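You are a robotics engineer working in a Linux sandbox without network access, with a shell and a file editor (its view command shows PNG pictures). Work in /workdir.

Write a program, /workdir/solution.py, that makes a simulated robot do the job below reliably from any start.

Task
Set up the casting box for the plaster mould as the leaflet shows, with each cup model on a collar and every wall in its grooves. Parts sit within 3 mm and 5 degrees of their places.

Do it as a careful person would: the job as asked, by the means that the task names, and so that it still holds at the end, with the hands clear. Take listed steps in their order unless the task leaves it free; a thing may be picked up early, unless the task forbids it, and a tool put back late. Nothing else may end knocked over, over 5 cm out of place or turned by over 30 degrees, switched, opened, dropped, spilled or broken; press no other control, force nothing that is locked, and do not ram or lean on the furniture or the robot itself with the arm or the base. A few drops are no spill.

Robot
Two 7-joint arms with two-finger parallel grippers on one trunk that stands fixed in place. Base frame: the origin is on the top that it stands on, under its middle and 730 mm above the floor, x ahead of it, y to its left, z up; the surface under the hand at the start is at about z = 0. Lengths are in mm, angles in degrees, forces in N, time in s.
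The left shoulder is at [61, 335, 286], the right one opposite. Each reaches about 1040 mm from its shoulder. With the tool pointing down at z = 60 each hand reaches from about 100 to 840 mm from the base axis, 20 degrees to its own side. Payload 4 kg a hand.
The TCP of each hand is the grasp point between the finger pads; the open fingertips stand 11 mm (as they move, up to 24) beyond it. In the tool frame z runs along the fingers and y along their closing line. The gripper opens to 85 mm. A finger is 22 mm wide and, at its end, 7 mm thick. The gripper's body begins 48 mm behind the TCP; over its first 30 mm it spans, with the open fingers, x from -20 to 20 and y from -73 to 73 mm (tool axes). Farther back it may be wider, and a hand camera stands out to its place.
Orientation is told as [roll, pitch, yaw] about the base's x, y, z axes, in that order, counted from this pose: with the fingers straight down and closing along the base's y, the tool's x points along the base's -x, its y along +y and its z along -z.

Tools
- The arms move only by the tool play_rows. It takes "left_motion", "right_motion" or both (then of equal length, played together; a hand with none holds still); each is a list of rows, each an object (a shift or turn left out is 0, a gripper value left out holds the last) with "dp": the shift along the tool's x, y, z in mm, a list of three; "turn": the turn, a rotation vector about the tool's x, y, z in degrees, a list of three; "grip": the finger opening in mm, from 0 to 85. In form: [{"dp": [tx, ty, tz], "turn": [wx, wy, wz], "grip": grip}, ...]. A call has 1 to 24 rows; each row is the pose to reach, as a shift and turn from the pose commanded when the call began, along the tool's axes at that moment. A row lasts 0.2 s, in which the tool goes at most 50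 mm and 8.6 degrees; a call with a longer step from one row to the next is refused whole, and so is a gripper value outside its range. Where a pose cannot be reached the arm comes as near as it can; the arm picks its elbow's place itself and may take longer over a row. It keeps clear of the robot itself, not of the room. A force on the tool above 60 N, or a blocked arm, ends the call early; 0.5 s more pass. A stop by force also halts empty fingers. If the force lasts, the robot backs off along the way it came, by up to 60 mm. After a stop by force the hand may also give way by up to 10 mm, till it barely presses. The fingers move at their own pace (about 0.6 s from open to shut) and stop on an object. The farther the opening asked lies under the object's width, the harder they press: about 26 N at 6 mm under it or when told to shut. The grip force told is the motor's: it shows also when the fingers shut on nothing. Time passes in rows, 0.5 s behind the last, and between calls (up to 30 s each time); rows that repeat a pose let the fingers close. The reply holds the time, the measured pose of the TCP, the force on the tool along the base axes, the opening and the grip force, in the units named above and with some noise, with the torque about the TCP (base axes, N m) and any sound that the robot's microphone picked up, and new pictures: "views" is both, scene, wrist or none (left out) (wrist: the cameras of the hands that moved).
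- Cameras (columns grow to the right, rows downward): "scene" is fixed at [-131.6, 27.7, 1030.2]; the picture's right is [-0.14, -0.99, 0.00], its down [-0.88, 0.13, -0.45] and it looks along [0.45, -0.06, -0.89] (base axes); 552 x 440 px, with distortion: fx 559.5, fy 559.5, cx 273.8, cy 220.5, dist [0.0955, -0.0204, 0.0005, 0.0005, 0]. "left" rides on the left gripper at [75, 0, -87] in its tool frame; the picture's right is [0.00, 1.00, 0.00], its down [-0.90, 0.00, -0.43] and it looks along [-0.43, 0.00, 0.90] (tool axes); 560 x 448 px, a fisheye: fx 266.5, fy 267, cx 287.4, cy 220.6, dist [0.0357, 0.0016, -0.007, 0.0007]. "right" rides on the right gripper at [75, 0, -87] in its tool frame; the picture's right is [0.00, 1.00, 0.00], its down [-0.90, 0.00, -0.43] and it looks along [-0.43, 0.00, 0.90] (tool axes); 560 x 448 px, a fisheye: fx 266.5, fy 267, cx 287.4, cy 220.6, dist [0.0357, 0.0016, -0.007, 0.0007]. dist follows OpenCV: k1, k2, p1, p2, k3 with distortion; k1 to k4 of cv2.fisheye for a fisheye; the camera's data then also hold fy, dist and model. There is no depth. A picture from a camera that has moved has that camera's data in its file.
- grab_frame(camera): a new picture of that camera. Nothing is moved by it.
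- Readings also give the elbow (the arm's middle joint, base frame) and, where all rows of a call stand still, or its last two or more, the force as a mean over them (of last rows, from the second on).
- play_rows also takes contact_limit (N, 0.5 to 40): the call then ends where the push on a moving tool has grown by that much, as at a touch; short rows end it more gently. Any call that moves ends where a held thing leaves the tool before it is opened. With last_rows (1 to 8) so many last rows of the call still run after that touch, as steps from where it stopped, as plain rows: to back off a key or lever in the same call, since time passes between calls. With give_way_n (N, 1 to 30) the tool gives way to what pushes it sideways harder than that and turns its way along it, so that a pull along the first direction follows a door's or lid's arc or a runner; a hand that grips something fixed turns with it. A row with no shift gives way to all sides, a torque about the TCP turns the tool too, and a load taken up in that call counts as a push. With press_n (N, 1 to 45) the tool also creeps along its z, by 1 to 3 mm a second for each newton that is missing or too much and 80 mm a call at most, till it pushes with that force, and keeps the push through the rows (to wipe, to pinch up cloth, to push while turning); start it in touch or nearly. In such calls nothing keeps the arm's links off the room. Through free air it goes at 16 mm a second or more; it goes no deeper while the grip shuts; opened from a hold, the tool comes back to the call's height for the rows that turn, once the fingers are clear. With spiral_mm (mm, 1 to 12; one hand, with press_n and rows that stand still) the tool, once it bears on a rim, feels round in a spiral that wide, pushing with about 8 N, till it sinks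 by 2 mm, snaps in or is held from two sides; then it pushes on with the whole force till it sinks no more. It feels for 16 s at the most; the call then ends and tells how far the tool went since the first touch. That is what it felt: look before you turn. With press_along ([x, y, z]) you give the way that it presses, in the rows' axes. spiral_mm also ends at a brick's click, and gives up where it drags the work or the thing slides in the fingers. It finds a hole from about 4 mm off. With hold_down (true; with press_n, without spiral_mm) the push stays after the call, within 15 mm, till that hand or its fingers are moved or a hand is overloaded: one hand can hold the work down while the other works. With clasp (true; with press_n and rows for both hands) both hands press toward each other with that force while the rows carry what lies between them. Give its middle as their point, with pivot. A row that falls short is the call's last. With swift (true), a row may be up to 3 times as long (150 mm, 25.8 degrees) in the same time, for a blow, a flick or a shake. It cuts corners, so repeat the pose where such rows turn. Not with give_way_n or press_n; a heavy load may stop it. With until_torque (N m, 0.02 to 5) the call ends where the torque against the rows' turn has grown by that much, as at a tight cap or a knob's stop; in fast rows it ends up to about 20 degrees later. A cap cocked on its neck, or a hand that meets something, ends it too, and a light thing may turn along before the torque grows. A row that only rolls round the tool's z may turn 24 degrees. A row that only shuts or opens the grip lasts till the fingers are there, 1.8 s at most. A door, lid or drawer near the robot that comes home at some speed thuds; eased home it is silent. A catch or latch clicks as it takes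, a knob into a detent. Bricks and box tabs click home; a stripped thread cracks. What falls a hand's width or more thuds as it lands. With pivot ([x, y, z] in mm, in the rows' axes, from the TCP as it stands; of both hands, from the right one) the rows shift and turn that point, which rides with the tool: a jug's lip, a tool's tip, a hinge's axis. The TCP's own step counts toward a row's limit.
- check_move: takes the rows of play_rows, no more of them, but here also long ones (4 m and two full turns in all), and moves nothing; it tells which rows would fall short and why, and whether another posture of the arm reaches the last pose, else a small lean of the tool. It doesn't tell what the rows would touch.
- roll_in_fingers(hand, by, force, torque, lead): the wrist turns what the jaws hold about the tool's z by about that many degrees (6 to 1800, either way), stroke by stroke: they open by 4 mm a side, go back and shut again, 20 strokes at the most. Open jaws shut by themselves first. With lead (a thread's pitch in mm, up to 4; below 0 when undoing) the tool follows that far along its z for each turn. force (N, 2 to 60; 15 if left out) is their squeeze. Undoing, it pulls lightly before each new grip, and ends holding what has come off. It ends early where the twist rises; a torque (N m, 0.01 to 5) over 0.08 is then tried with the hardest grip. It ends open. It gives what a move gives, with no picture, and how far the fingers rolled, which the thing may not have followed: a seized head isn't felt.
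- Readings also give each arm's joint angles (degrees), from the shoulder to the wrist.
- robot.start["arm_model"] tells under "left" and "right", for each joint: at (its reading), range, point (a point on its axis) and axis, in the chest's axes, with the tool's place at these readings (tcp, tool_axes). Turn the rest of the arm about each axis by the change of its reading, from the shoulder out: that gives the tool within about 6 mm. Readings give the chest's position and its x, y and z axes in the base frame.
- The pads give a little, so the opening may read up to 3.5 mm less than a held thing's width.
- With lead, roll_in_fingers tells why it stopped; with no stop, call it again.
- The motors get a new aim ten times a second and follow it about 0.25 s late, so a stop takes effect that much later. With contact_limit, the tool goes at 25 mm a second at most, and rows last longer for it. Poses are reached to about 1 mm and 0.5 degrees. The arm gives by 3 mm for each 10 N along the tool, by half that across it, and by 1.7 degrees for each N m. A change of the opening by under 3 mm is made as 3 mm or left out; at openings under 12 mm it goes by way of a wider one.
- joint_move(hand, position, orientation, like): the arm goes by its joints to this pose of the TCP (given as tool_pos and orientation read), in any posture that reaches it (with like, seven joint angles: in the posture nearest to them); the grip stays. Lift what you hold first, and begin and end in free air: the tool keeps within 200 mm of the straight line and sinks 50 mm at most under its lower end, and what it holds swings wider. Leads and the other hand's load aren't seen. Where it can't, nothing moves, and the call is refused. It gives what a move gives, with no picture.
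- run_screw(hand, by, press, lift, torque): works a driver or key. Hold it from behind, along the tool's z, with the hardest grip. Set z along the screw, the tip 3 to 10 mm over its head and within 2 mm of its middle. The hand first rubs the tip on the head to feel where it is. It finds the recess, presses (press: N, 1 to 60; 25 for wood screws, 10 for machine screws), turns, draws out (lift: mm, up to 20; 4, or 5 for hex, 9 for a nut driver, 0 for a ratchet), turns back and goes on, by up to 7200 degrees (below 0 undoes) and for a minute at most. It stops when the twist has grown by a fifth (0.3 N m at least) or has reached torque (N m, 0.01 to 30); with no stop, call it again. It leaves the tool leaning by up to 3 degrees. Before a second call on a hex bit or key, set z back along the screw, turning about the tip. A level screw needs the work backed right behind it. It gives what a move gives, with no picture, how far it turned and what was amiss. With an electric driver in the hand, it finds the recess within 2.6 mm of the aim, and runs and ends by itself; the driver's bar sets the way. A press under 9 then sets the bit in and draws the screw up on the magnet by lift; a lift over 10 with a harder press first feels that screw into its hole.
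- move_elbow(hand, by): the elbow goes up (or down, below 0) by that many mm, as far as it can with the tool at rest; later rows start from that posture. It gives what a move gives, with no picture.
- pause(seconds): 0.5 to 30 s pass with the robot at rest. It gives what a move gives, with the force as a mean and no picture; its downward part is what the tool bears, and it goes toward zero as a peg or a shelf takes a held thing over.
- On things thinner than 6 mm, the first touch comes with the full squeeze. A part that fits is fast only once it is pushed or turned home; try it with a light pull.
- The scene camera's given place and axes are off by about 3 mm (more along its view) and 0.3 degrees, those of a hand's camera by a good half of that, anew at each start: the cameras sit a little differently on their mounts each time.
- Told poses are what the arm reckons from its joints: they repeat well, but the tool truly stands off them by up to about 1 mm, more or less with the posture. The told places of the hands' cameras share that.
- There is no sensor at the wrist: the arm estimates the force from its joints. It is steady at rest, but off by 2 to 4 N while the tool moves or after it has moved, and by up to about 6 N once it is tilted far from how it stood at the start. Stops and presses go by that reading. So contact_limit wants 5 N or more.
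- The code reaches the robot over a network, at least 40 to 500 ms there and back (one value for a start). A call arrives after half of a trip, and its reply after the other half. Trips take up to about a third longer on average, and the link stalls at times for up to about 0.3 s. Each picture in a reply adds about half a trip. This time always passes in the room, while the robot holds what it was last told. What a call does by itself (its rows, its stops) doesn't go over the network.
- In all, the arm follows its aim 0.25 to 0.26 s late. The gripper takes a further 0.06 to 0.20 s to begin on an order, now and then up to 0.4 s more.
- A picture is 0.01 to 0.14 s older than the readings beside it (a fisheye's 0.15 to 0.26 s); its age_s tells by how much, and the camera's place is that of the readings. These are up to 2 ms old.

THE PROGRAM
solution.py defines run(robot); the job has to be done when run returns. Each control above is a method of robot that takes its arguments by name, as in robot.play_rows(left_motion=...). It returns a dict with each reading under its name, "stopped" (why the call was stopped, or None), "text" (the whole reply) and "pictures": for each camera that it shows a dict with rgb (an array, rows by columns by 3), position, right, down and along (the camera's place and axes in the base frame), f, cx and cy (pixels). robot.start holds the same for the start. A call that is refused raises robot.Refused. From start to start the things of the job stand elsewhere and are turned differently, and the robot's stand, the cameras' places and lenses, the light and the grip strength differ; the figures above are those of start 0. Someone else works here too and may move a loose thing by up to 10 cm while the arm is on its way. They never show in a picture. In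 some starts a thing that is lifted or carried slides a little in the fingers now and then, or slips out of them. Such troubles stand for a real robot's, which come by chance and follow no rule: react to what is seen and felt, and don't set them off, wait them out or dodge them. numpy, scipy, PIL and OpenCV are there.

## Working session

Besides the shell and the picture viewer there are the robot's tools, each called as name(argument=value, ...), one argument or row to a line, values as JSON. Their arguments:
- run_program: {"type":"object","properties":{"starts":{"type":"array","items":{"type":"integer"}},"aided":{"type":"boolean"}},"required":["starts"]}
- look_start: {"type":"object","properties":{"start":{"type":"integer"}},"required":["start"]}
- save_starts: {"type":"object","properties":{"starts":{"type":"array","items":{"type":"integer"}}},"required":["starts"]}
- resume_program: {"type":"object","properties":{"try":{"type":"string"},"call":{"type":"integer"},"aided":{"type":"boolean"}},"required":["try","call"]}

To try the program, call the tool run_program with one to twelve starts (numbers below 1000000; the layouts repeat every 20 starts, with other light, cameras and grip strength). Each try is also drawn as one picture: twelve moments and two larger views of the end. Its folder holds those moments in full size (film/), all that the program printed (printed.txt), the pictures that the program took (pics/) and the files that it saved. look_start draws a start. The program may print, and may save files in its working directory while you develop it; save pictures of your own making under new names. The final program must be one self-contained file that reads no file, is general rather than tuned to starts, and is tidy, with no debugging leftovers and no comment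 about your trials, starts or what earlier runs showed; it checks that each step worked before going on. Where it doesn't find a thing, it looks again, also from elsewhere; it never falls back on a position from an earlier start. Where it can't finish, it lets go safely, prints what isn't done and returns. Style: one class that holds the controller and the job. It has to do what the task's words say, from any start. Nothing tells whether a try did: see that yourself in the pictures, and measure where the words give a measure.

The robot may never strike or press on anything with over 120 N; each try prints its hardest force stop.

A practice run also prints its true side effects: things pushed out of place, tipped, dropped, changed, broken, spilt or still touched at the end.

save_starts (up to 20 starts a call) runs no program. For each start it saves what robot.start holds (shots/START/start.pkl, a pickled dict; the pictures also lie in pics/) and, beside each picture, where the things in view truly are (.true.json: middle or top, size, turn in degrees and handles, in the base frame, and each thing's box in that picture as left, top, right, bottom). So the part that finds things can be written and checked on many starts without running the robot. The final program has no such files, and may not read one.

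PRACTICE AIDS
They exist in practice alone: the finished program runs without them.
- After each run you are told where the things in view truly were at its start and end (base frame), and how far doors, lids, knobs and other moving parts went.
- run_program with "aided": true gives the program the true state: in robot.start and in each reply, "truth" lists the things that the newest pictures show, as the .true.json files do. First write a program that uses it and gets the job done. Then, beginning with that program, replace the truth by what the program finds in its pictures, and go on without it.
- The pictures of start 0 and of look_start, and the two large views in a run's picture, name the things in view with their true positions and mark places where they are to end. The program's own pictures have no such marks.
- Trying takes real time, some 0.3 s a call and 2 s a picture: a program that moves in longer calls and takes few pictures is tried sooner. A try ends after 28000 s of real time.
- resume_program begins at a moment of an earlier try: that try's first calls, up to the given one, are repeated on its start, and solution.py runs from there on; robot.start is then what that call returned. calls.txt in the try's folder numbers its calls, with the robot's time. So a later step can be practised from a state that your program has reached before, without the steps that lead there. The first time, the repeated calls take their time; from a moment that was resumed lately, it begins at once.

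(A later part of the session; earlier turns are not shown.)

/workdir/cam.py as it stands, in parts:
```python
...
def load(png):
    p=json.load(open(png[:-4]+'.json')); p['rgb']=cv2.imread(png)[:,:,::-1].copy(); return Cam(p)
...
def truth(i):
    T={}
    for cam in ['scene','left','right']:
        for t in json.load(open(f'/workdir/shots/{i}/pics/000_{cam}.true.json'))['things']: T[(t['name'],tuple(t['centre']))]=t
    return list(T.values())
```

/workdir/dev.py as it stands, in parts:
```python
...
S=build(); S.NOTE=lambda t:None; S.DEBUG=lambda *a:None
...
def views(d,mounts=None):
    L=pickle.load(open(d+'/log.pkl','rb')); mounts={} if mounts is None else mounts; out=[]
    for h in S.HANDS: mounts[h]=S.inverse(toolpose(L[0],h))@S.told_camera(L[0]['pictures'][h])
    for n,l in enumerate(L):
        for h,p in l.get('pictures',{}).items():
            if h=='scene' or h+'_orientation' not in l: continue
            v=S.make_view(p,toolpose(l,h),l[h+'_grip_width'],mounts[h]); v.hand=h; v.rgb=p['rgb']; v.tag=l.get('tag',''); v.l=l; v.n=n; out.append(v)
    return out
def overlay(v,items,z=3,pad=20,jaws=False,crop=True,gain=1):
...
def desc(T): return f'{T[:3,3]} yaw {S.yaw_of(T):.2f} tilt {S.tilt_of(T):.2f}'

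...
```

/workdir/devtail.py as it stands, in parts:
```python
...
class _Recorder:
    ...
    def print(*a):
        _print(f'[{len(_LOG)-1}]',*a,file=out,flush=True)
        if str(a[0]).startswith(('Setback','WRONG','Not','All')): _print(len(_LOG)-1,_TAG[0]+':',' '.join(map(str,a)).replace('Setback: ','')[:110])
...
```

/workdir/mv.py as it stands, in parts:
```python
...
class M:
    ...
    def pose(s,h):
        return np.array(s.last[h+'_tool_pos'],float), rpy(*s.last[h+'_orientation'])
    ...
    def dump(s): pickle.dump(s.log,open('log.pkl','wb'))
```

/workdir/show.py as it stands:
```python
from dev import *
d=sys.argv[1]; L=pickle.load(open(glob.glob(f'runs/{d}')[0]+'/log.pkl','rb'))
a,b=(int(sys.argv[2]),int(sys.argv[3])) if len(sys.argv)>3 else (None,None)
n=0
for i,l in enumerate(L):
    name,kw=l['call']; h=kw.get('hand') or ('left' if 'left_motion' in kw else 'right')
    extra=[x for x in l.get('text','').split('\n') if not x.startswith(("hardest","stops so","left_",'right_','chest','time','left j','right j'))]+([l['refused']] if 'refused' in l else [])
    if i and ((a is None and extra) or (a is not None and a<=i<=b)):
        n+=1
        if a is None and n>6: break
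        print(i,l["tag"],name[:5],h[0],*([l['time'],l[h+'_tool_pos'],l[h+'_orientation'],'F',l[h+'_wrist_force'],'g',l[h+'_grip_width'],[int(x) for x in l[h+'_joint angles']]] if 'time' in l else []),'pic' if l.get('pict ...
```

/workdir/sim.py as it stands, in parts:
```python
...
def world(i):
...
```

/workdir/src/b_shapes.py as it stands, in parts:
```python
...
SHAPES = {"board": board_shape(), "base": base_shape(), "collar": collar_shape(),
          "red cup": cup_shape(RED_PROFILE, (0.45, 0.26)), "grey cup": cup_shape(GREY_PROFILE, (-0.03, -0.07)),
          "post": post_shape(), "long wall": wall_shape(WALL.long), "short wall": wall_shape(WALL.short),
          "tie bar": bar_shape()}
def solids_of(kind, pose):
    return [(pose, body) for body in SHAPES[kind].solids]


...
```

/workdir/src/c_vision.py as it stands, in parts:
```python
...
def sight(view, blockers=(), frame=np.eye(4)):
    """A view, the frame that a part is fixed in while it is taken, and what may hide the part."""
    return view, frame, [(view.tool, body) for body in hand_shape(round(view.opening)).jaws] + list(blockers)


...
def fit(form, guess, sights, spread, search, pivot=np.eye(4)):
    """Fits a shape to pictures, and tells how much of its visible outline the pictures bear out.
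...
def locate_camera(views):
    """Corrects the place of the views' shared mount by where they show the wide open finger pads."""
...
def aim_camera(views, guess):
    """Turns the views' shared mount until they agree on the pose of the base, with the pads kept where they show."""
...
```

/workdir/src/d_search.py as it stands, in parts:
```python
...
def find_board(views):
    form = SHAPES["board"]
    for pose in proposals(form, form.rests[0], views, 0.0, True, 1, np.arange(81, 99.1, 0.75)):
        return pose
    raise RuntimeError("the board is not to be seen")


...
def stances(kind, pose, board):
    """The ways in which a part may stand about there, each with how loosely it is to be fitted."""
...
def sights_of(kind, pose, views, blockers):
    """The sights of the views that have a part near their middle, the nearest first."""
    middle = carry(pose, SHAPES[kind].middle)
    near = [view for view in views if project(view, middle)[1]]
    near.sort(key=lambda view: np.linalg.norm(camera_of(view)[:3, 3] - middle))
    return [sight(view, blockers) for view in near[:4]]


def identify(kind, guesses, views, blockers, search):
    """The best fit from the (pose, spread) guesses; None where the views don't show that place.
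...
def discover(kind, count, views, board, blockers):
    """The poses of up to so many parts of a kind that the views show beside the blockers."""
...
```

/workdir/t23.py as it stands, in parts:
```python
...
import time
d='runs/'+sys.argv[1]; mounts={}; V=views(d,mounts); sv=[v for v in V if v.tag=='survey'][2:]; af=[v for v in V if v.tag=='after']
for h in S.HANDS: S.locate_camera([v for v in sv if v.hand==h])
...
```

```bash
cd /workdir; grep -v "\] part \|\] seat \|\] base \|\] held \|\] lower \|\] grip " runs/027_start2/log.txt | head -70 | cut -c1-170
```

```text
[26] stains -0.30908904448151586 -0.36807853107651073
[26] board [360.1   64.66  -0.55] 90.01627825241557 base [319.97  65.05  10.77] -90.05899131692418
[26] found long wall [375.66 355.54  24.1 ] 1
[26] found long wall [313.12 360.08  24.11] 1
[26] found short wall [254.96 355.11  23.75] 0
[26] found collar [ 259.94 -130.02   11.59] 0
[26] found collar [ 204.81 -214.23    9.13] 21
[26] found red cup [ 229.69 -336.28   11.89] 0
[26] found tie bar [464.74 175.04  11.62] 0
[26] found tie bar [485.65 -87.28  11.62] 0
[26] found post [ 350.02 -215.08   10.86] 0
[26] found post [ 434.83 -130.13   10.59] 0
[26] found post [ 349.98 -130.02   10.77] 0
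[26] found post [ 434.8  -215.23   10.99] 0
[26] found grey cup [ 322.92 -311.29   11.97] 0
[40] All toppled grey cup [ 414. -296.] 1
[47] found grey cup [ 404.82 -295.76   36.79] 99
[57] found short wall [440.59 -63.5   24.04] 1
[60] other short wall [440.59 -63.5   24.04] 0.26 99
[60] Setback a short wall is not where it was
[60] collar right [ 260.11 -130.26   11.74] (0, 0, 0) 0 cost 27 232.3
[80] collar right [ 205.07 -214.25    9.41] (-35, 0, 0) 30 cost 48 282.6
[107] red cup right [ 229.83 -336.25   11.98] (-25, 0, 0) 25 cost 37 349.7
[128] grey cup right [ 404.79 -295.69   37.12] (-25, 0, 0) 74 cost 52 396.5
[133] Setback: the right hand fell short: its way is barred.
[137] gone short wall [440.59 -63.5   24.04] 0.45 158
[168] grey cup right [ 404.82 -295.67   37.6 ] (45, 0, 0) 54 cost 60 613.1
[197] post right [ 350.42 -215.29   10.41] (0, 0, 0) 0 cost 10 694.0
[217] post right [ 350.12 -130.14    9.55] (0, 0, 90) 0 cost 12 735.1
[237] post right [ 435.18 -130.24    9.17] (15, 0, 90) 15 cost 22 785.9
[257] post right [ 435.09 -215.55   10.72] (15, 0, 180) 15 cost 22 841.4
[281] long wall left [376.2  355.45  23.93] (0, 0, 0) 1 cost 20 898.8
[303] long wall left [312.87 360.14  24.26] (0, 0, 0) 1 cost 14 939.9
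[328] short wall left [321.72 168.98  36.6 ] (0, 0, 180) 0 cost 9 1007.8
[331] other short wall [321.72 168.98  36.6 ] 0.27 98
[331] Setback: a short wall is not where it was.
[335] gone short wall [321.72 168.98  36.6 ] 0.28 192
[335] found short wall [432.24 316.46  24.02] 0
[335] short wall left [432.24 316.46  24.02] (0, 0, 0) 0 cost 9 1034.3
[355] Setback: the left hand fell short: its way is barred.
[374] short wall left [318.85 168.82  36.76] (0, 0, 0) 0 cost 17 1149.4
[377] other short wall [318.85 168.82  36.76] 0.33 94
[377] Setback: a short wall is not where it was.
[381] gone short wall [318.85 168.82  36.76] 0.27 190
[385] short wall left [319.2  168.92  36.74] (0, 0, 180) 0 cost 24 1209.3
[388] other short wall [319.2  168.92  36.74] 0.36 94
[388] Setback: a short wall is not where it was.
[392] gone short wall [319.2  168.92  36.74] 0.3 190
[411] found short wall [433.39 343.18  24.11] 0
[411] short wall left [433.39 343.18  24.11] (0, 0, 0) 0 cost 9 1316.3
[433] Setback: the left hand fell short: its way is barred.
[439] gone short wall [315.04 -34.19  40.68] 0.18 196
[443] WRONG post empty
[443] WRONG long wall empty
[445] gone tie bar [465.64 175.08  10.45] 0.37 108
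[459] found tie bar [466.12 175.08  11.82] 0
[469] Setback: no post is to be had.
[473] found post [429.6  144.98  11.97] 0
[479] gone post [429.6  144.98  11.97] 0.45 67
[479] found post [418.82 113.96  11.96] 0
[481] gone short wall [319.65 165.35  35.77] 0.5 94
[481] gone post [418.82 113.96  11.96] 0.28 222
[481] found short wall [251.97 354.46  23.7 ] 0
[481] found post [420.32 589.24  -0.03] 0
[483] gone short wall [251.97 354.46  23.7 ] 0.32 220
[488] found short wall [251.97 354.46  23.7 ] 0
[493] gone short wall [251.97 354.46  23.7 ] 0.3 216
[498] found short wall [ 488.36 -155.87   23.96] 0
[500] gone short wall [ 488.36 -155.87   23.96] 0.4 298
[504] found short wall [251.97 354.46  23.7 ] 0
```

```bash
cd /workdir && for s in 0 3; do echo == $s; grep -v "\] part \|\] seat \|\] base \|\] held \|\] lower \|\] grip " runs/027_start$s/log.txt | tail -n +17 | head -32 | cut -c1-150; done
```

```text
== 0
[41] All toppled red cup [ 256. -324.] 1
[48] found red cup [ 267.41 -300.99   35.84] 96
[61] All toppled post [ 418. -154.] 0
[68] gone post [ 434.57 -314.61   10.4 ] 0.43 87
[68] gone post [ 434.3  -229.68   10.62] 0.26 385
[68] found post [ 420.87 -230.33   22.76] 89
[74] found post [ 435.76 -326.79   24.67] 90
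[98] collar right [ 280.97 -217.78   11.67] (-15, 0, 0) 15 cost 42 518.9
[119] collar right [ 155.55 -292.86   -0.22] (-35, 0, 0) 35 cost 54 596.5
[146] grey cup right [ 349.98 -404.68   12.17] (0, 0, 0) 0 cost 19 665.4
[166] red cup right [ 268.01 -300.93   36.82] (-35, 0, 0) 62 cost 62 708.9
[198] post right [ 349.9  -314.64   10.64] (0, 0, 0) 0 cost 9 794.0
[218] post right [ 435.82 -327.31   24.59] (-25, -4, 270) 65 cost 48 839.8
[242] Setback: no post is to be had.
[253] found post [ 441.79 -329.08   25.32] 91
[253] Setback: no post is to be had.
[257] Setback: no post is to be had.
[261] Setback: no post is to be had.
[265] Setback: no post is to be had.
[269] Setback: no post is to be had.
[273] Setback: no post is to be had.
[277] Setback: no post is to be had.
[281] Setback: no post is to be had.
[283] Not done: post, post, long wall, long wall, short wall, short wall, tie bar, tie bar.
== 3
[31] Setback the red cup is not where it was
[49] All toppled post [ 328. -202.] 15
[56] found post [ 329.33 -265.04   24.43] 90
[56] collar right [ 382.2  -473.02   11.99] (0, 0, 0) 0 cost 21 186.9
[77] collar right [ 232.7  -381.8    11.94] (-35, 0, 0) 35 cost 73 239.1
[84] other red cup [ 143.97 -440.09    6.28] 0.0 133
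[84] Setback: a red cup is not where it was.
[88] gone red cup [ 143.97 -440.09    6.28] 0.0 268
[88] found red cup [  94.83 -459.3    -0.25] 0
[88] collar right [ 232.74 -381.62   11.71] (-15, 0, 0) 15 cost 77 275.6
[114] grey cup right [ 299.91 -462.1    11.76] (0, 0, 0) 0 cost 27 347.9
[136] red cup right [  94.83 -459.3    -0.25] (-35, 0, 0) 35 cost 44 398.1
[166] post right [ 299.67 -372.51   10.32] (0, 0, 0) 0 cost 20 472.9
[186] post right [ 384.47 -372.34   10.19] (15, 0, 90) 15 cost 21 519.0
[207] post right [ 384.32 -287.28   10.32] (-25, 0, 90) 25 cost 32 564.9
[228] Setback: no post is to be had.
[233] Setback: no post is to be had.
[237] Setback: no post is to be had.
[241] Setback: no post is to be had.
[245] Setback: no post is to be had.
[249] Setback: no post is to be had.
[253] Setback: no post is to be had.
[257] Setback: no post is to be had.
[261] Setback: no post is to be had.
[262] Not done: post, long wall, long wall, short wall, short wall, tie bar, tie bar.
```

```bash
cd /workdir && cat > t24.py <<'E'
# survey replay with all candidate fits printed:  python t24.py run [kind]
from dev import *
def survey(d):
    mounts={}; V=views(d,mounts); sv=[v for v in V if v.tag=='survey'][2:11]
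    for h in S.HANDS: S.locate_camera([v for v in sv if v.hand==h])
    board=S.find_board(sv); base=S.discover('base',1,sv,board,[])[0]
    for h in S.HANDS: S.aim_camera([v for v in sv if v.hand==h],base)
    board=S.fit(S.SHAPES['board'],board,[S.sight(v,S.solids_of('base',base)) for v in sv],(5,5,.1,.02,.02,1),(4,4,0,0,0,0)).pose
    return V,sv,board,base
if __name__=='__main__':
    V,sv,board,base=survey('runs/'+sys.argv[1]); bl=S.solids_of('base',base); _id=S.identify; C=[]
    def ident(kind,g,*a):
        f=_id(kind,g,*a)
        if f: print('   try',kind,g[0][0][:3,3],'->',desc(f.pose),round(f.support,2),f.count,f.tinted); C.append((kind,f))
        return f
    S.identify=ident
    for k in ('long wall','short wall'):
        S.discover(k,4,sv,board,bl)
    items=[(k,f.pose,[]) for k,f in C if k=='long wall'][:4]
    ims=[cv2.resize(overlay(s[0],items,z=2,crop=False),(840,672),interpolation=cv2.INTER_AREA) for s in S.sights_of('long wall',items[0][1],sv,[])]
    ims+=[ims[0]*0]*(-len(ims)%2); cv2.imwrite('view/a.png',np.vstack([np.hstack(ims[i:i+2]) for i in range(0,len(ims),2)])[...,::-1])
E
python t24.py 027_start2
```

```text
   try long wall [374. 356.  24.] -> [374.31 355.9   24.04] yaw 89.97 tilt 0.09 0.87 200 True
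   try long wall [442. -26.  24.] -> [443.73 -25.84  23.66] yaw 90.19 tilt 0.74 0.44 418 True
   try long wall [434. 356.  24.] -> [434.13 355.92  24.  ] yaw 90.08 tilt 0.11 0.88 130 True
   try long wall [374. 336.  24.] -> [374.27 343.01  24.  ] yaw 89.94 tilt 0.06 0.59 201 True
   try long wall [314. 392.  24.] -> [314.1  393.58  23.96] yaw 89.74 tilt 0.39 0.6 186 True
   try long wall [252. 392.  24.] -> [254.61 393.37  23.94] yaw 90.06 tilt 0.08 0.52 179 True
   try short wall [254. 356.  24.] -> [254.68 355.3   23.94] yaw 89.99 tilt 0.10 0.85 148 True
   try short wall [314. 354.  24.] -> [314.17 355.51  23.94] yaw 89.68 tilt 0.23 0.89 151 True
   try short wall [374. 314.  24.] -> [374.33 317.92  24.03] yaw 89.91 tilt 0.09 0.64 148 True
   try short wall [378. 394.  24.] -> [377.13 393.79  24.14] yaw 94.06 tilt 0.05 0.51 148 True
   try short wall [314. 374.  24.] -> [314.15 370.53  24.01] yaw 89.82 tilt 0.29 0.69 151 True
   try short wall [434. 376.  24.] -> [433.67 375.19  24.01] yaw 90.13 tilt 0.18 0.5 129 True
```

View /workdir/view/a.png

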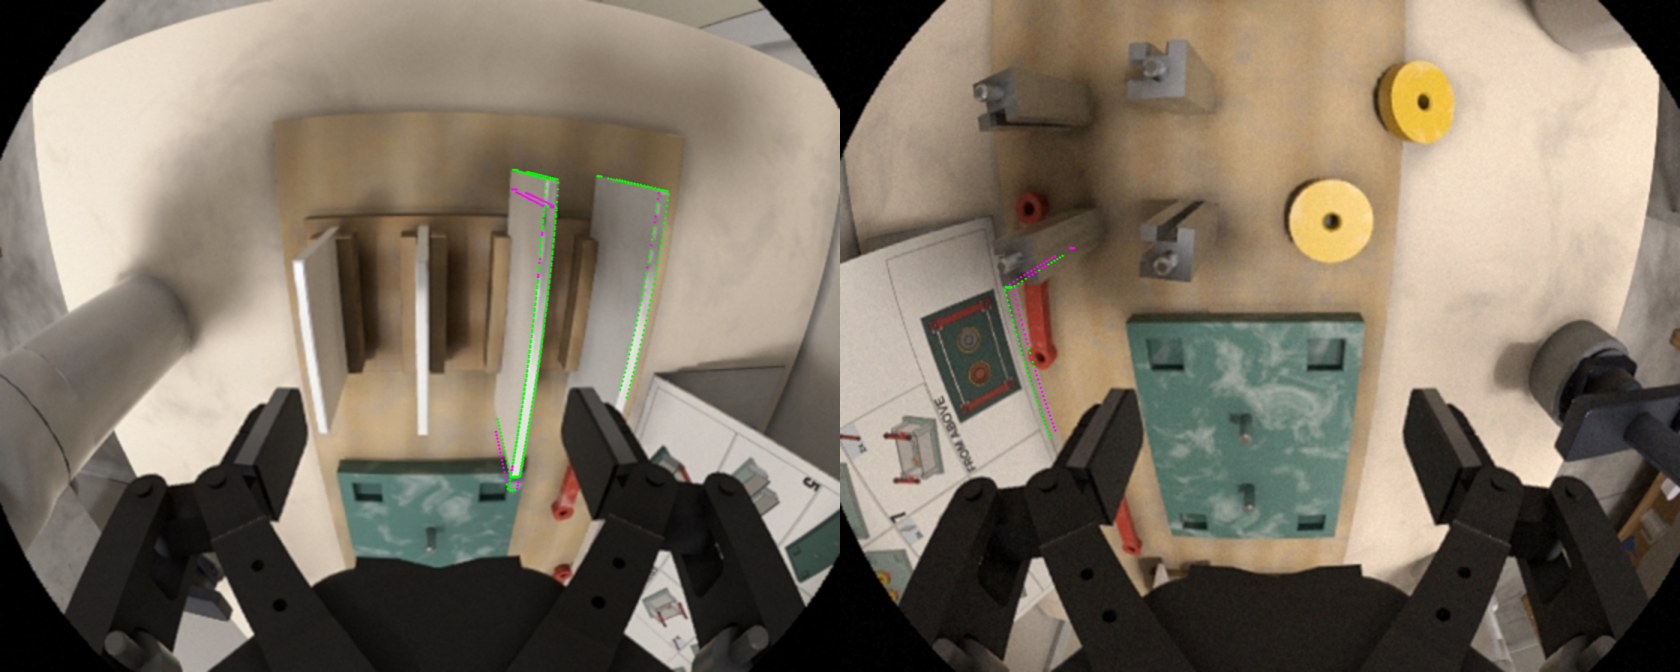

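```bash
cd /workdir && sed -i "s/if v.tag=='survey'\]\[2:11\]/if v.tag=='survey'][:9]/" t24.py && sed -i "s/if v.tag=='survey'\]\[2:\]/if v.tag=='survey'][:9]/" t23.py && python t24.py 027_start2
```

```text
   try long wall [374. 356.  24.] -> [375.66 355.54  24.1 ] yaw 90.04 tilt 0.89 0.76 368 True
   try long wall [374. 336.  24.] -> [373.08 343.18  24.3 ] yaw 90.02 tilt 0.84 0.58 382 True
   try long wall [442. -26.  24.] -> [443.28 -25.97  23.78] yaw 89.98 tilt 0.37 0.51 532 True
   try long wall [314. 362.  24.] -> [313.12 360.08  24.11] yaw 90.27 tilt 1.15 0.53 366 True
   try long wall [254. 318.  24.] -> [255.51 317.14  23.85] yaw 90.11 tilt 0.53 0.5 422 True
   try long wall [252. 392.  24.] -> [254.86 393.09  23.81] yaw 90.03 tilt 0.16 0.66 308 True
   try short wall [254. 356.  24.] -> [254.96 355.11  23.75] yaw 90.01 tilt 0.22 0.84 296 True
   try short wall [314. 354.  24.] -> [314.85 354.93  23.69] yaw 90.09 tilt 0.11 0.84 301 True
   try short wall [314. 374.  24.] -> [313.77 374.93  23.99] yaw 90.08 tilt 0.62 0.66 277 True
   try short wall [434. 380.  24.] -> [433.7  381.35  24.02] yaw 90.12 tilt 0.24 0.42 170 True
   try short wall [374. 316.  24.] -> [375.4  317.43  24.11] yaw 90.02 tilt 0.67 0.6 305 True
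   try short wall [378. 394.  24.] -> [378.87 393.54  24.13] yaw 94.14 tilt 1.01 0.38 258 True
```

View /workdir/view/a.png

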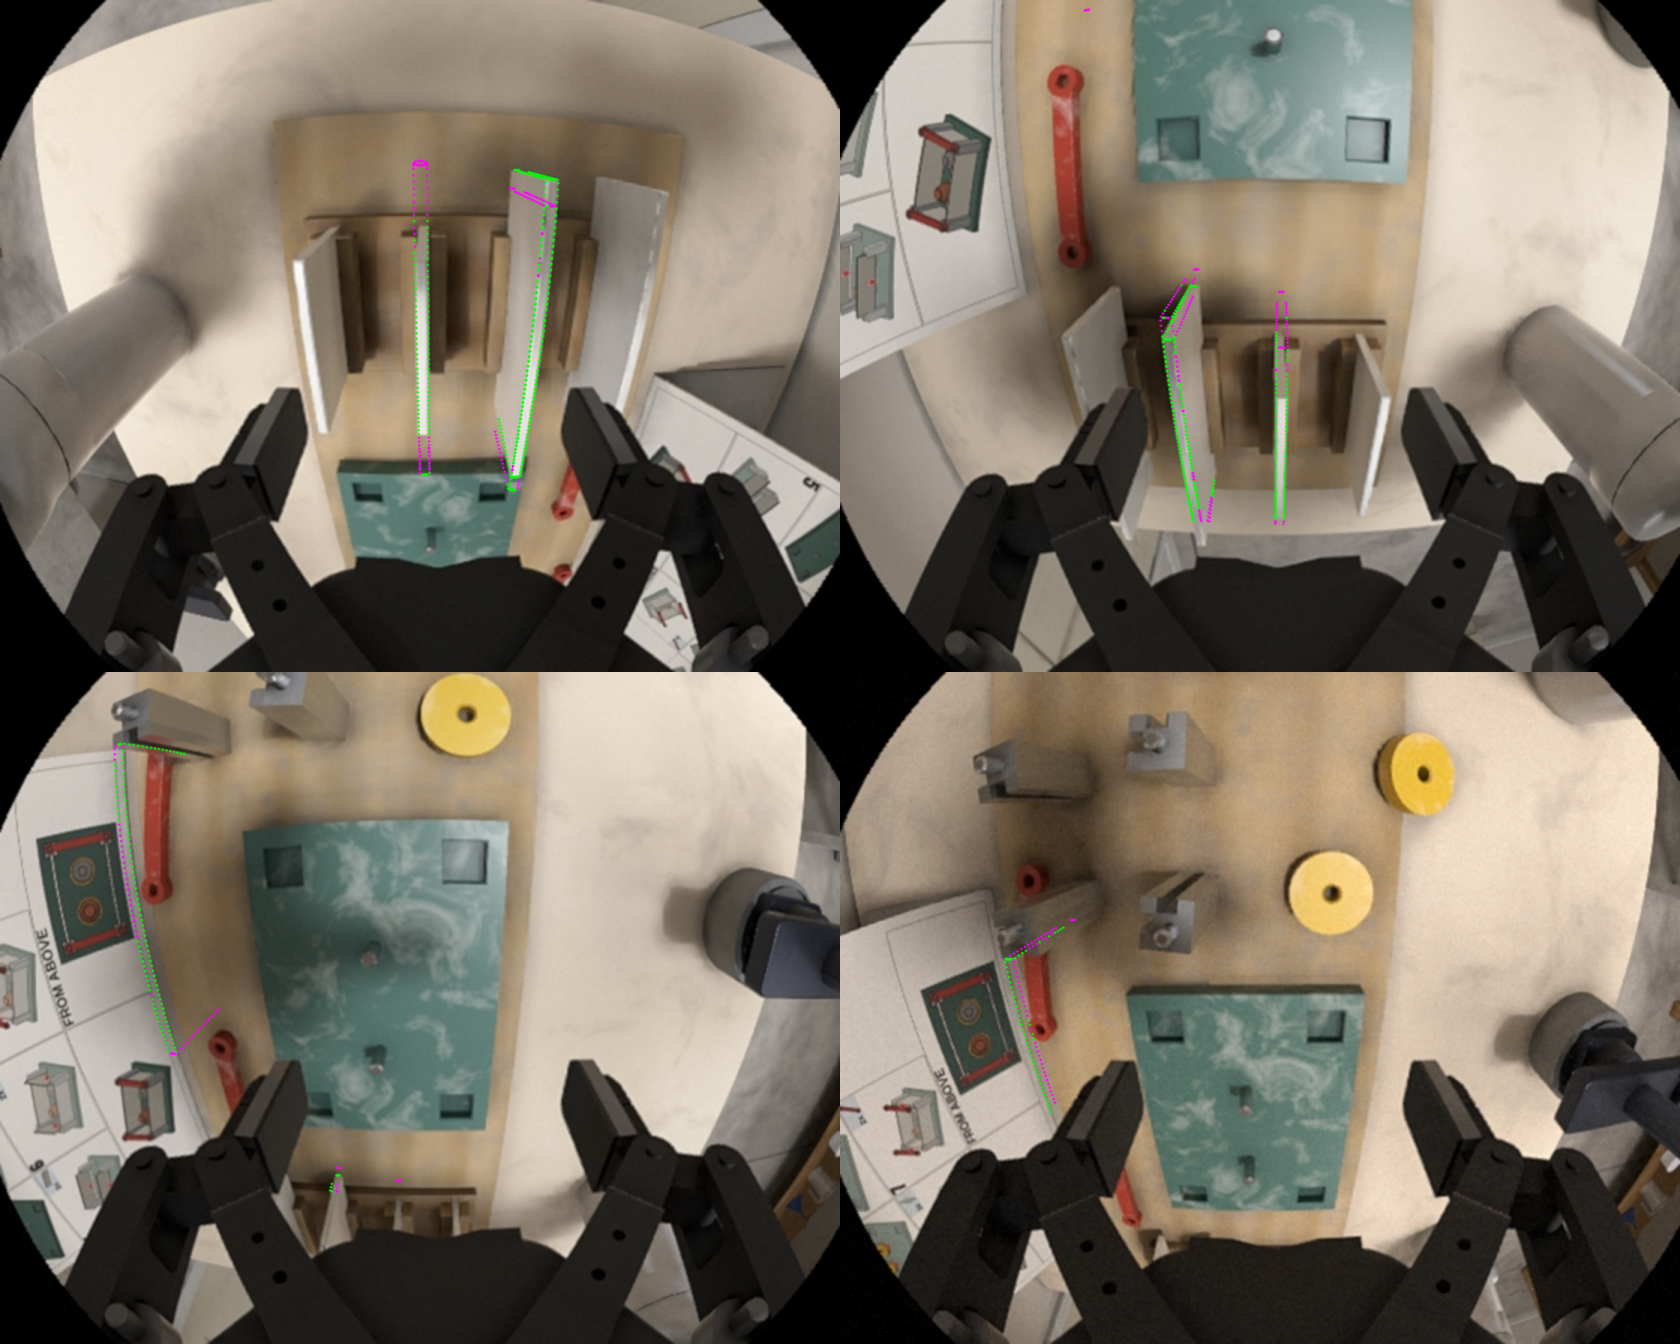

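```bash
cd /workdir && cat > t25.py <<'E'
import re,glob,collections,numpy as np,sys
P=collections.defaultdict(list)
for f in sorted(glob.glob('runs/0*_start*/log.txt')):
    if int(f[5:8])<int(sys.argv[1]) or int(f[5:8]) in (25,27): continue
    kind=None; n=0
    for l in open(f):
        m=re.match(r'\[(\d+)\] (collar|red cup|grey cup|post|long wall|short wall|tie bar) (left|right)',l)
        if m: kind=m[2]; n=0
        m=re.match(r'\[(\d+)\] part \[.*\] ([\d.]+) (\d+)',l)
        if m: P['part',kind,'one' if n%2==0 else 'all'].append((float(m[2]),int(m[3]),f[5:-8],m[1])); 
        if re.match(r'\[(\d+)\] part',l): n+=1
        m=re.match(r'\[(\d+)\] seat ([a-z ]+) \[.*\] ([\d.]+) (\d+)',l)
        if m and int(m[4])>=40: P['seat',m[2],''].append((float(m[3]),int(m[4]),f[5:-8],m[1]))
        m=re.match(r'\[(\d+)\] base \[.*\] ([\d.]+) (\d+)',l)
        if m and int(m[3])>=80: P['base','',''].append((float(m[2]),int(m[3]),f[5:-8],m[1]))
        m=re.match(r'\[(\d+)\] held \[.*\] ([\d.]+) ([\d.]+)',l)
        if m: P['held',kind,''].append((max(float(m[2]),float(m[3])),0,f[5:-8],m[1]))
for k in sorted(P):
    a=sorted(P[k]); s=np.array([x[0] for x in a])
    print(k,len(a),np.percentile(s,[1,5,25,50]).round(2),[f'{x[0]}/{x[1]} {x[2]}:{x[3]}' for x in a[:3]])
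E
python t25.py 22
```

```text
('base', '', '') 863 [0.68 0.72 0.77 0.81] ['0.58/1447 022_start31:199', '0.63/1297 026_start62:347', '0.63/1684 022_start31:175']
('held', 'collar', '') 88 [0.72 0.74 0.77 0.8 ] ['0.72/0 024_start53:40', '0.72/0 026_start67:38', '0.73/0 024_start59:40']
('held', 'grey cup', '') 44 [0.65 0.67 0.72 0.78] ['0.65/0 026_start67:84', '0.65/0 026_start70:87', '0.67/0 026_start70:86']
('held', 'long wall', '') 78 [0.74 0.78 0.84 0.88] ['0.74/0 026_start63:250', '0.74/0 026_start63:251', '0.78/0 026_start64:231']
('held', 'post', '') 167 [0.75 0.78 0.85 0.87] ['0.72/0 024_start56:171', '0.74/0 024_start59:177', '0.76/0 022_start31:164']
('held', 'red cup', '') 43 [0.77 0.8  0.83 0.85] ['0.76/0 024_start35:108', '0.78/0 024_start53:108', '0.8/0 026_start67:102']
('held', 'short wall', '') 81 [0.78 0.81 0.87 0.91] ['0.77/0 026_start78:278', '0.78/0 026_start78:298', '0.8/0 024_start56:261']
('held', 'tie bar', '') 80 [0.48 0.74 0.83 0.85] ['0.47/0 024_start59:337', '0.48/0 024_start59:338', '0.52/0 024_start59:334']
('part', 'collar', 'all') 89 [0.74 0.77 0.81 0.83] ['0.69/408 022_start31:31', '0.75/408 024_start59:32', '0.77/408 023_start44:32']
('part', 'collar', 'one') 91 [0.   0.78 0.8  0.82] ['0.0/137 022_start35:52', '0.0/138 026_start64:50', '0.72/137 024_start59:54']
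('part', 'grey cup', 'all') 44 [0.64 0.65 0.7  0.72] ['0.64/213 023_start48:77', '0.64/323 023_start48:79', '0.65/224 024_start46:79']
('part', 'grey cup', 'one') 44 [0.64 0.67 0.71 0.74] ['0.64/110 023_start48:77', '0.65/110 023_start48:79', '0.67/77 024_start59:81']
('part', 'long wall', 'all') 80 [0.83 0.84 0.86 0.88] ['0.81/469 026_start61:237', '0.83/470 023_start45:234', '0.83/470 026_start62:235']
('part', 'long wall', 'one') 80 [0.82 0.83 0.86 0.89] ['0.81/105 026_start62:215', '0.82/102 024_start35:242', '0.82/106 026_start64:224']
('part', 'post', 'all') 170 [0.7  0.75 0.8  0.83] ['0.68/345 022_start31:137', '0.68/512 022_start31:119', '0.71/512 022_start31:139']
('part', 'post', 'one') 170 [0.73 0.77 0.82 0.84] ['0.69/172 022_start31:137', '0.71/177 024_start59:167', '0.74/177 024_start59:187']
('part', 'red cup', 'all') 50 [0.7  0.74 0.79 0.83] ['0.7/262 024_start56:99', '0.7/386 024_start56:101', '0.74/392 024_start35:104']
('part', 'red cup', 'one') 50 [0.71 0.72 0.79 0.84] ['0.71/140 023_start35:105', '0.71/141 022_start35:168', '0.72/131 024_start56:99']
('part', 'short wall', 'all') 83 [0.77 0.84 0.86 0.88] ['0.49/299 023_start35:349', '0.83/401 024_start56:257', '0.83/415 023_start48:275']
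('part', 'short wall', 'one') 84 [0.48 0.83 0.87 0.89] ['0.37/149 023_start35:351', '0.5/145 023_start35:349', '0.82/136 026_start53:277']
('part', 'tie bar', 'all') 80 [0.74 0.78 0.86 0.89] ['0.72/531 026_start64:318', '0.75/652 022_start31:343', '0.75/672 024_start59:330']
('part', 'tie bar', 'one') 82 [0.   0.77 0.87 0.89] ['0.0/173 024_start56:323', '0.0/174 024_start46:323', '0.75/224 024_start59:328']
('seat', 'collar', '') 286 [0.77 0.78 0.83 0.89] ['0.75/99 023_start41:218', '0.76/101 024_start46:265', '0.76/104 023_start35:128']
('seat', 'grey cup', '') 121 [0.65 0.67 0.73 0.76] ['0.6/82 026_start61:96', '0.65/80 023_start44:93', '0.65/144 026_start67:118']
('seat', 'long wall', '') 156 [0.75 0.79 0.89 0.93] ['0.73/206 026_start62:298', '0.74/207 026_start62:253', '0.75/206 024_start59:348']
('seat', 'post', '') 526 [0.56 0.66 0.75 0.81] ['0.25/331 022_start31:113', '0.27/342 022_start31:113', '0.28/343 022_start31:113']
('seat', 'red cup', '') 120 [0.69 0.72 0.74 0.78] ['0.68/208 023_start48:340', '0.69/176 026_start62:253', '0.69/194 023_start48:203']
('seat', 'short wall', '') 77 [0.75 0.86 0.92 0.95] ['0.72/79 026_start63:305', '0.76/94 026_start67:292', '0.82/84 026_start64:312']
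('seat', 'tie bar', '') 78 [0.39 0.74 0.84 0.9 ] ['0.37/207 026_start67:292', '0.4/263 026_start67:292', '0.73/308 026_start62:347']
```

```bash
cd /workdir && ls runs | awk -F_ '$1>=16' | tr '\n' ' '; grep -n "def truth" -A12 cam.py; python - <<'E'
from dev import *
print(truth(2)[:3])
E
```

```text
018_start31 018_start35 021_start35 022_start31 022_start35 023_start35 023_start41 023_start44 023_start45 023_start48 023_start49 024_start35 024_start46 024_start52 024_start53 024_start56 024_start59 025_start10 025_start7 026_start53 026_start61 026_start62 026_start63 026_start64 026_start67 026_start70 026_start78 027_start0 027_start2 027_start3 027_start6 74:def truth(i):
75-    T={}
76-    for cam in ['scene','left','right']:
77-        for t in json.load(open(f'/workdir/shots/{i}/pics/000_{cam}.true.json'))['things']: T[(t['name'],tuple(t['centre']))]=t
78-    return list(T.values())
[{'name': 'casting base', 'centre': [320.0, 65.0, 36.0], 'size': [250.0, 174.0, 48.0], 'yaw': -90.0, 'tilt': 0, 'foot_top_z': [12.0, 60.0], 'box': [286, 59, 452, 176]}, {'name': 'model collar', 'centre': [260.0, -130.0, 19.0], 'size': [56.0, 56.0, 14.0], 'yaw': -90.0, 'tilt': 0, 'foot_top_z': [12.0, 26.0], 'box': [221, 60, 260, 98]}, {'name': 'cup model', 'centre': [230.0, -336.0, 38.0], 'size': [48.0, 48.0, 51.0], 'yaw': 0.0, 'tilt': 0, 'foot_top_z': [12.0, 63.0], 'box': [100, 57, 142, 95]}]
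```

```bash
cd /workdir && mkdir -p cache && cat > t26.py <<'E'
# cache the calibrated survey views of every run
from t24 import *
import os
for d in sorted(glob.glob('runs/0*_start*'))[int(sys.argv[1])::2]:
    out='cache/'+d[5:]+'.pkl'
    if int(d[5:8])<12 or os.path.exists(out) or not os.path.exists(d+'/log.pkl'): continue
    try:
        V,sv,board,base=survey(d)
        if len(sv)<9: continue
        for v in sv: v.levels={}; v.l=None; v.field=None; v.channels=v.channels.astype(np.float32)
        pickle.dump((sv,board,base),open(out,'wb')); print(d,end=' ',flush=True)
    except Exception as e: print(d,'ERR',repr(e)[:60],flush=True)
E
(python t26.py 0 > /tmp/a0 2>&1 &); python t26.py 1 > /tmp/a1 2>&1; sleep 20; cat /tmp/a0 /tmp/a1; ls cache | wc -l; du -sh cache
```

```text
Still running in the background as job /tmp/bash_jobs.1000/2dc7c0ec31bb (pid 6884).
```

```bash
cd /workdir; cat /tmp/a0 /tmp/a1; echo; ls cache | wc -l; du -sh cache; pgrep -af t26; free -m
```

```text
runs/012_start10 ERR IndexError('list index out of range')
runs/012_start15 ERR IndexError('list index out of range')
runs/012_start2 ERR IndexError('list index out of range')
runs/012_start6 ERR IndexError('list index out of range')
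runs/013_start0 runs/014_start0 runs/014_start3 runs/015_start21 runs/015_start3 runs/015_start35 ERR IndexError('list index out of range')
runs/018_start31 runs/022_start35 runs/023_start41 runs/023_start45 runs/023_start49 runs/024_start46 runs/024_start53 runs/024_start59 runs/025_start7 runs/026_start61 runs/026_start63 runs/026_start67 runs/026_start78 runs/012_start14 ERR IndexError('list index out of range')
runs/012_start17 ERR IndexError('list index out of range')
runs/012_start3 ERR IndexError('list index out of range')
runs/012_start7 ERR IndexError('list index out of range')
runs/013_start3 runs/014_start14 runs/014_start6 runs/015_start26 runs/015_start31 runs/015_start37 runs/018_start35 runs/022_start31 runs/023_start35 runs/023_start44 runs/023_start48 runs/024_start35 runs/024_start52 runs/024_start56 runs/025_start10 runs/026_start53 runs/026_start62 runs/026_start64 runs/026_start70 runs/027_start0 runs/027_start3 
39
1.9G	cache
               total        used        free      shared  buff/cache   available
Mem:            3984         285        3774          13          98        3699
Swap:              0           0           0
```

```bash
cd /workdir && ls cache | tr '\n' ' '; tail -c 300 /tmp/a0; cat > t27.py <<'E'
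# supports of the true poses in the survey views, with all other true parts as blockers or with none; and of false candidates
from dev import *
from sim import world
import os
res=[]
for f in sorted(glob.glob('cache/*.pkl'))[int(sys.argv[1])::2]:
    sv,board,base=pickle.load(open(f,'rb')); i=int(f.split('start')[1][:-4])%20
    W=world(i); bl0=S.solids_of('base',base); row={}
    for p in W.parts:
        bl=bl0+[s for q in W.parts if q is not p for s in S.solids_of(q.kind,q.pose)]
        r=[S.identify(p.kind,S.stances(p.kind,p.pose,board),sv,b,3) for b in (bl0,bl)]
        res.append((f[6:-4],p.kind,p.pose[:3,3].round(),*[(round(x.support,2),x.count) if x else (0,0) for x in r]))
pickle.dump(res,open(f'/tmp/r{sys.argv[1]}.pkl','wb'))
E
export OMP_NUM_THREADS=1 OPENBLAS_NUM_THREADS=1; (timeout 550 python t27.py 0 > /tmp/a0 2>&1 &); timeout 550 python t27.py 1 > /tmp/a1 2>&1; sleep 10; cat /tmp/a0 /tmp/a1; python - <<'E'
import pickle,numpy as np
R=pickle.load(open('/tmp/r0.pkl','rb'))+pickle.load(open('/tmp/r1.pkl','rb'))
for k in sorted({r[1] for r in R}):
    for j in (3,4):
        a=sorted([r for r in R if r[1]==k],key=lambda r:r[j][0]); print(k,'alone' if j==3 else 'blocked',np.percentile([r[j][0] for r in a],[2,10,50]).round(2),[f'{r[j][0]}/{r[j][1]} {r[0]} {r[2][:2]}' for r in a[:3]])
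E
```

```text
013_start0.pkl 013_start3.pkl 014_start0.pkl 014_start14.pkl 014_start3.pkl 014_start6.pkl 015_start21.pkl 015_start26.pkl 015_start3.pkl 015_start31.pkl 015_start37.pkl 018_start31.pkl 018_start35.pkl 022_start31.pkl 022_start35.pkl 023_start35.pkl 023_start41.pkl 023_start44.pkl 023_start45.pkl 023_start48.pkl 023_start49.pkl 024_start35.pkl 024_start46.pkl 024_start52.pkl 024_start53.pkl 024_start56.pkl 024_start59.pkl 025_start10.pkl 025_start7.pkl 026_start53.pkl 026_start61.pkl 026_start62.pkl 026_start63.pkl 026_start64.pkl 026_start67.pkl 026_start70.pkl 026_start78.pkl 027_start0.pkl 027_start3.pkl rt21 runs/015_start3 runs/015_start35 ERR IndexError('list index out of range')
runs/018_start31 runs/022_start35 runs/023_start41 runs/023_start45 runs/023_start49 runs/024_start46 runs/024_start53 runs/024_start59 runs/025_start7 runs/026_start61 runs/026_start63 runs/026_start67 runs/026_start78 collar alone [0.77 0.81 0.85] ['0.76/346 015_start3 [ 383. -474.]', '0.76/345 013_start3 [ 383. -474.]', '0.77/350 014_start3 [ 383. -474.]']
collar blocked [0.81 0.82 0.85] ['0.8/422 015_start37 [ 218. -294.]', '0.81/416 015_start3 [ 233. -382.]', '0.81/547 022_start35 [ 222. -122.]']
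grey cup alone [0.59 0.62 0.67] ['0.57/278 014_start14 [ 498. -179.]', '0.59/262 015_start26 [ 300. -305.]', '0.61/316 027_start0 [ 350. -405.]']
grey cup blocked [0.63 0.66 0.7 ] ['0.61/236 015_start26 [ 300. -305.]', '0.63/299 025_start10 [ 332. -374.]', '0.65/238 024_start46 [ 300. -305.]']
long wall alone [0.71 0.75 0.81] ['0.68/218 026_start78 [429. 319.]', '0.7/255 026_start64 [428. 319.]', '0.72/391 026_start62 [375. 355.]']
long wall blocked [0.71 0.75 0.81] ['0.68/218 026_start78 [429. 319.]', '0.7/255 026_start64 [428. 319.]', '0.72/391 026_start62 [375. 355.]']
post alone [0.61 0.65 0.7 ] ['0.6/567 026_start53 [ 435. -130.]', '0.61/571 024_start59 [ 350. -180.]', '0.61/462 024_start59 [ 435. -180.]']
post blocked [0.61 0.65 0.71] ['0.6/567 026_start53 [ 435. -130.]', '0.61/462 024_start59 [ 435. -180.]', '0.61/385 023_start48 [ 435. -265.]']
red cup alone [0.75 0.77 0.82] ['0.73/360 023_start48 [ 179. -273.]', '0.76/355 013_start0 [ 283. -420.]', '0.76/355 014_start0 [ 283. -420.]']
red cup blocked [0.75 0.77 0.82] ['0.73/360 023_start48 [ 179. -273.]', '0.76/355 013_start0 [ 283. -420.]', '0.76/355 014_start0 [ 283. -420.]']
short wall alone [0.75 0.78 0.83] ['0.75/156 014_start6 [205. 355.]', '0.75/159 015_start26 [205. 355.]', '0.75/306 026_start64 [308. 319.]']
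short wall blocked [0.75 0.78 0.83] ['0.75/156 014_start6 [205. 355.]', '0.75/159 015_start26 [205. 355.]', '0.75/306 026_start64 [308. 319.]']
tie bar alone [0.63 0.74 0.83] ['0.58/669 025_start7 [ 488. -257.]', '0.58/649 026_start67 [ 488. -257.]', '0.68/695 026_start64 [ 484. -143.]']
tie bar blocked [0.72 0.78 0.84] ['0.71/744 015_start21 [ 478. -117.]', '0.71/806 023_start45 [465. -55.]', '0.72/802 023_start45 [486. 110.]']
```

```bash
cd /workdir && awk -F'[][]' '$2>=303 && $2<=435' runs/027_start2/log.txt | cut -c1-150 | grep -v "\] base" | head -70; python show.py 027_start2 | cut -c1-330
```

```text
[303] seat long wall [-0.   -0.01  0.53 -0.   -0.02 -0.  ] 0.96 110
[303] long wall left [312.87 360.14  24.26] (0, 0, 0) 1 cost 14 939.9
[307] part [ 1.07  0.12 -0.03  0.03  0.01  0.29] 0.45 170
[307] part [ 0.01  0.06 -0.01  0.02  0.01 -0.06] 0.41 340
[309] part [ 5.77  0.63  0.06  0.64  0.01 -0.33] 0.56 109
[309] part [0.09 0.13 0.15 0.03 0.   0.1 ] 0.44 439
[311] grip [-0.44 -0.1   0.12  0.06  0.17 -0.34] 6.0
[314] held [ 0.17  0.02 -0.03 -0.   -0.01 -0.  ] 0.5 0.53
[317] held [-0.37 -0.13  0.05  0.    0.   -0.01] 0.68 0.73
[318] held [ 0.79 -0.13 -0.01  0.    0.01  0.  ] 0.63 0.72
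[318] seat post [0. 0. 0. 0. 0. 0.] 0.0 0
[318] seat post [ 0.61  0.48  0.26  0.25 -0.39  0.39] 0.81 68
[321] lower [ 0.12 -0.14 90.05  0.09 -0.05 -0.21] [ 0.3   0.24  0.45  0.09  0.05 -0.11] True [0.3, -1.8, 3.1]
[324] seat long wall [ 0.    0.11 -0.1  -0.01  0.08 -0.23] 0.83 110
[328] seat collar [-0.08  0.19  0.41  0.09 -0.01 -0.  ] 0.9 105
[328] seat collar [-0.05  0.37  0.48  0.12  0.   -0.  ] 0.93 105
[328] seat red cup [ 0.4   0.28  1.    0.28  0.12 -0.  ] 0.77 194
[328] seat grey cup [-0.3   0.09  0.7   0.29 -0.05  0.  ] 0.74 145
[328] seat post [-0.01 -0.87 -0.09 -0.47 -0.09  0.05] 0.79 309
[328] seat post [-0.99 -0.1  -0.2   0.07  0.52 -0.04] 0.81 303
[328] seat post [-0.26 -0.22 -0.31 -0.12  0.11 -0.1 ] 0.76 301
[328] seat post [-0.19 -0.34 -0.51 -0.18  0.09  0.69] 0.71 288
[328] seat long wall [-0.   -0.17 -0.32  0.11 -0.01 -0.01] 0.97 200
[328] seat long wall [-0.    0.22  0.15  0.    0.07  0.1 ] 0.56 194
[328] seat short wall [ 0.03  1.03 -0.2  -0.1  -0.02 -1.95] 0.16 116
[328] seat short wall [ 1.6   5.97  5.27 -0.42  0.21  0.34] 0.54 192
[328] short wall left [321.72 168.98  36.6 ] (0, 0, 180) 0 cost 9 1007.8
[331] other short wall [321.72 168.98  36.6 ] 0.27 98
[331] Setback: a short wall is not where it was.
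[335] gone short wall [321.72 168.98  36.6 ] 0.28 192
[335] found short wall [432.24 316.46  24.02] 0
[335] short wall left [432.24 316.46  24.02] (0, 0, 0) 0 cost 9 1034.3
[339] part [ 0.11 -1.97 -0.   -0.57 -0.01 -0.38] 0.84 149
[339] part [ 0.15 -0.1  -0.    0.01  0.01 -0.09] 0.82 302
[341] part [ 0.02  0.91  0.05  0.43 -0.03  0.13] 0.87 109
[341] part [ 0.03 -0.63  0.05 -0.31 -0.02 -0.16] 0.81 410
[342] grip [-0.04 -0.16  0.32 -0.05  0.    0.01] 6.0
[345] held [-0.15 -0.08  0.42  0.02 -0.11 -0.01] 0.86 0.87
[348] held [-0.44 -0.12  1.31  0.02  0.01 -0.01] 0.95 0.95
[349] held [-0.46 -0.12  1.44  0.01 -0.01 -0.  ] 0.96 0.96
[349] seat post [ 1.15 -0.2   0.45 -0.03 -0.89  0.24] 0.95 148
[349] seat post [-0.25  0.03 -0.   -0.01 -0.09  0.05] 0.62 12
[352] lower [ 1.53 -0.75 93.36 -0.16 -0.71  0.16] [-1.51 -1.17 36.38 -0.06 -1.11  0.06] False [0.2, -0.3, -1.0]
[353] lower [-1.51 -1.17 36.38 -0.06 -1.11  0.06] [-3.51 -1.67 33.61 -0.06 -1.71  0.06] False [0.0, -0.1, -0.8]
[354] lower [-3.51 -1.67 33.61 -0.06 -1.71  0.06] [-4.41 -2.13 33.92  0.04 -1.71  0.06] False [1.0, -0.3, -2.4]
[355] Setback: the left hand fell short: its way is barred.
[374] seat collar [-0.13  0.27  0.19  0.07 -0.01  0.  ] 0.91 103
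[374] seat collar [-0.17  0.35  0.41  0.09  0.02  0.  ] 0.93 104
[374] seat red cup [ 0.35  0.43  0.65  0.29  0.08 -0.  ] 0.77 192
[374] seat grey cup [-0.47 -0.03  0.55  0.23  0.01  0.  ] 0.74 145
[374] seat post [-0.11 -1.15 -0.19 -0.67 -0.04  0.1 ] 0.76 308
[374] seat post [-1.1   0.05 -0.39  0.21  0.49  0.2 ] 0.8 303
[374] seat post [-0.39 -0.54 -0.58 -0.13  0.14 -0.23] 0.75 290
[374] seat post [-0.66 -0.31 -0.89 -0.14  0.21  0.48] 0.71 288
[374] seat long wall [ 0.   -0.28 -0.21  0.08  0.03  0.03] 0.97 194
[374] seat long wall [ 0.    0.16  0.21  0.02  0.07 -0.06] 0.58 192
[374] seat short wall [ 0.01  0.57  0.14 -0.05 -0.04 -0.59] 0.13 116
[374] seat short wall [-1.1   6.14  4.85 -0.46 -0.09  0.04] 0.5 189
[374] short wall left [318.85 168.82  36.76] (0, 0, 0) 0 cost 17 1149.4
[377] other short wall [318.85 168.82  36.76] 0.33 94
[377] Setback: a short wall is not where it was.
[381] gone short wall [318.85 168.82  36.76] 0.27 190
[385] seat collar [-0.1   0.27  0.23  0.07 -0.02 -0.  ] 0.9 103
[385] seat collar [-0.12  0.32  0.35  0.11 -0.03 -0.  ] 0.93 104
[385] seat red cup [ 0.39  0.41  0.78  0.39  0.13 -0.  ] 0.76 194
[385] seat grey cup [-0.43 -0.02  0.46  0.2   0.    0.  ] 0.74 144
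[385] seat post [ 0.04 -0.81 -0.3  -0.41 -0.15 -0.02] 0.78 308
[385] seat post [-1.07 -0.22 -0.39  0.02  0.48  0.24] 0.81 295
[385] seat post [-0.27 -0.42 -0.65 -0.08  0.09 -0.46] 0.74 290
[385] seat post [-0.79 -0.44 -0.92 -0.25  0.28  0.41] 0.73 289
1 survey grab_ r pic taken
2 survey grab_ r pic taken
28 approach grey cup check r  every row is in reach
59 approach post check r  every row is in reach
62 approach collar check r  every row is in reach
72 carry collar check r  every row is in reach
```

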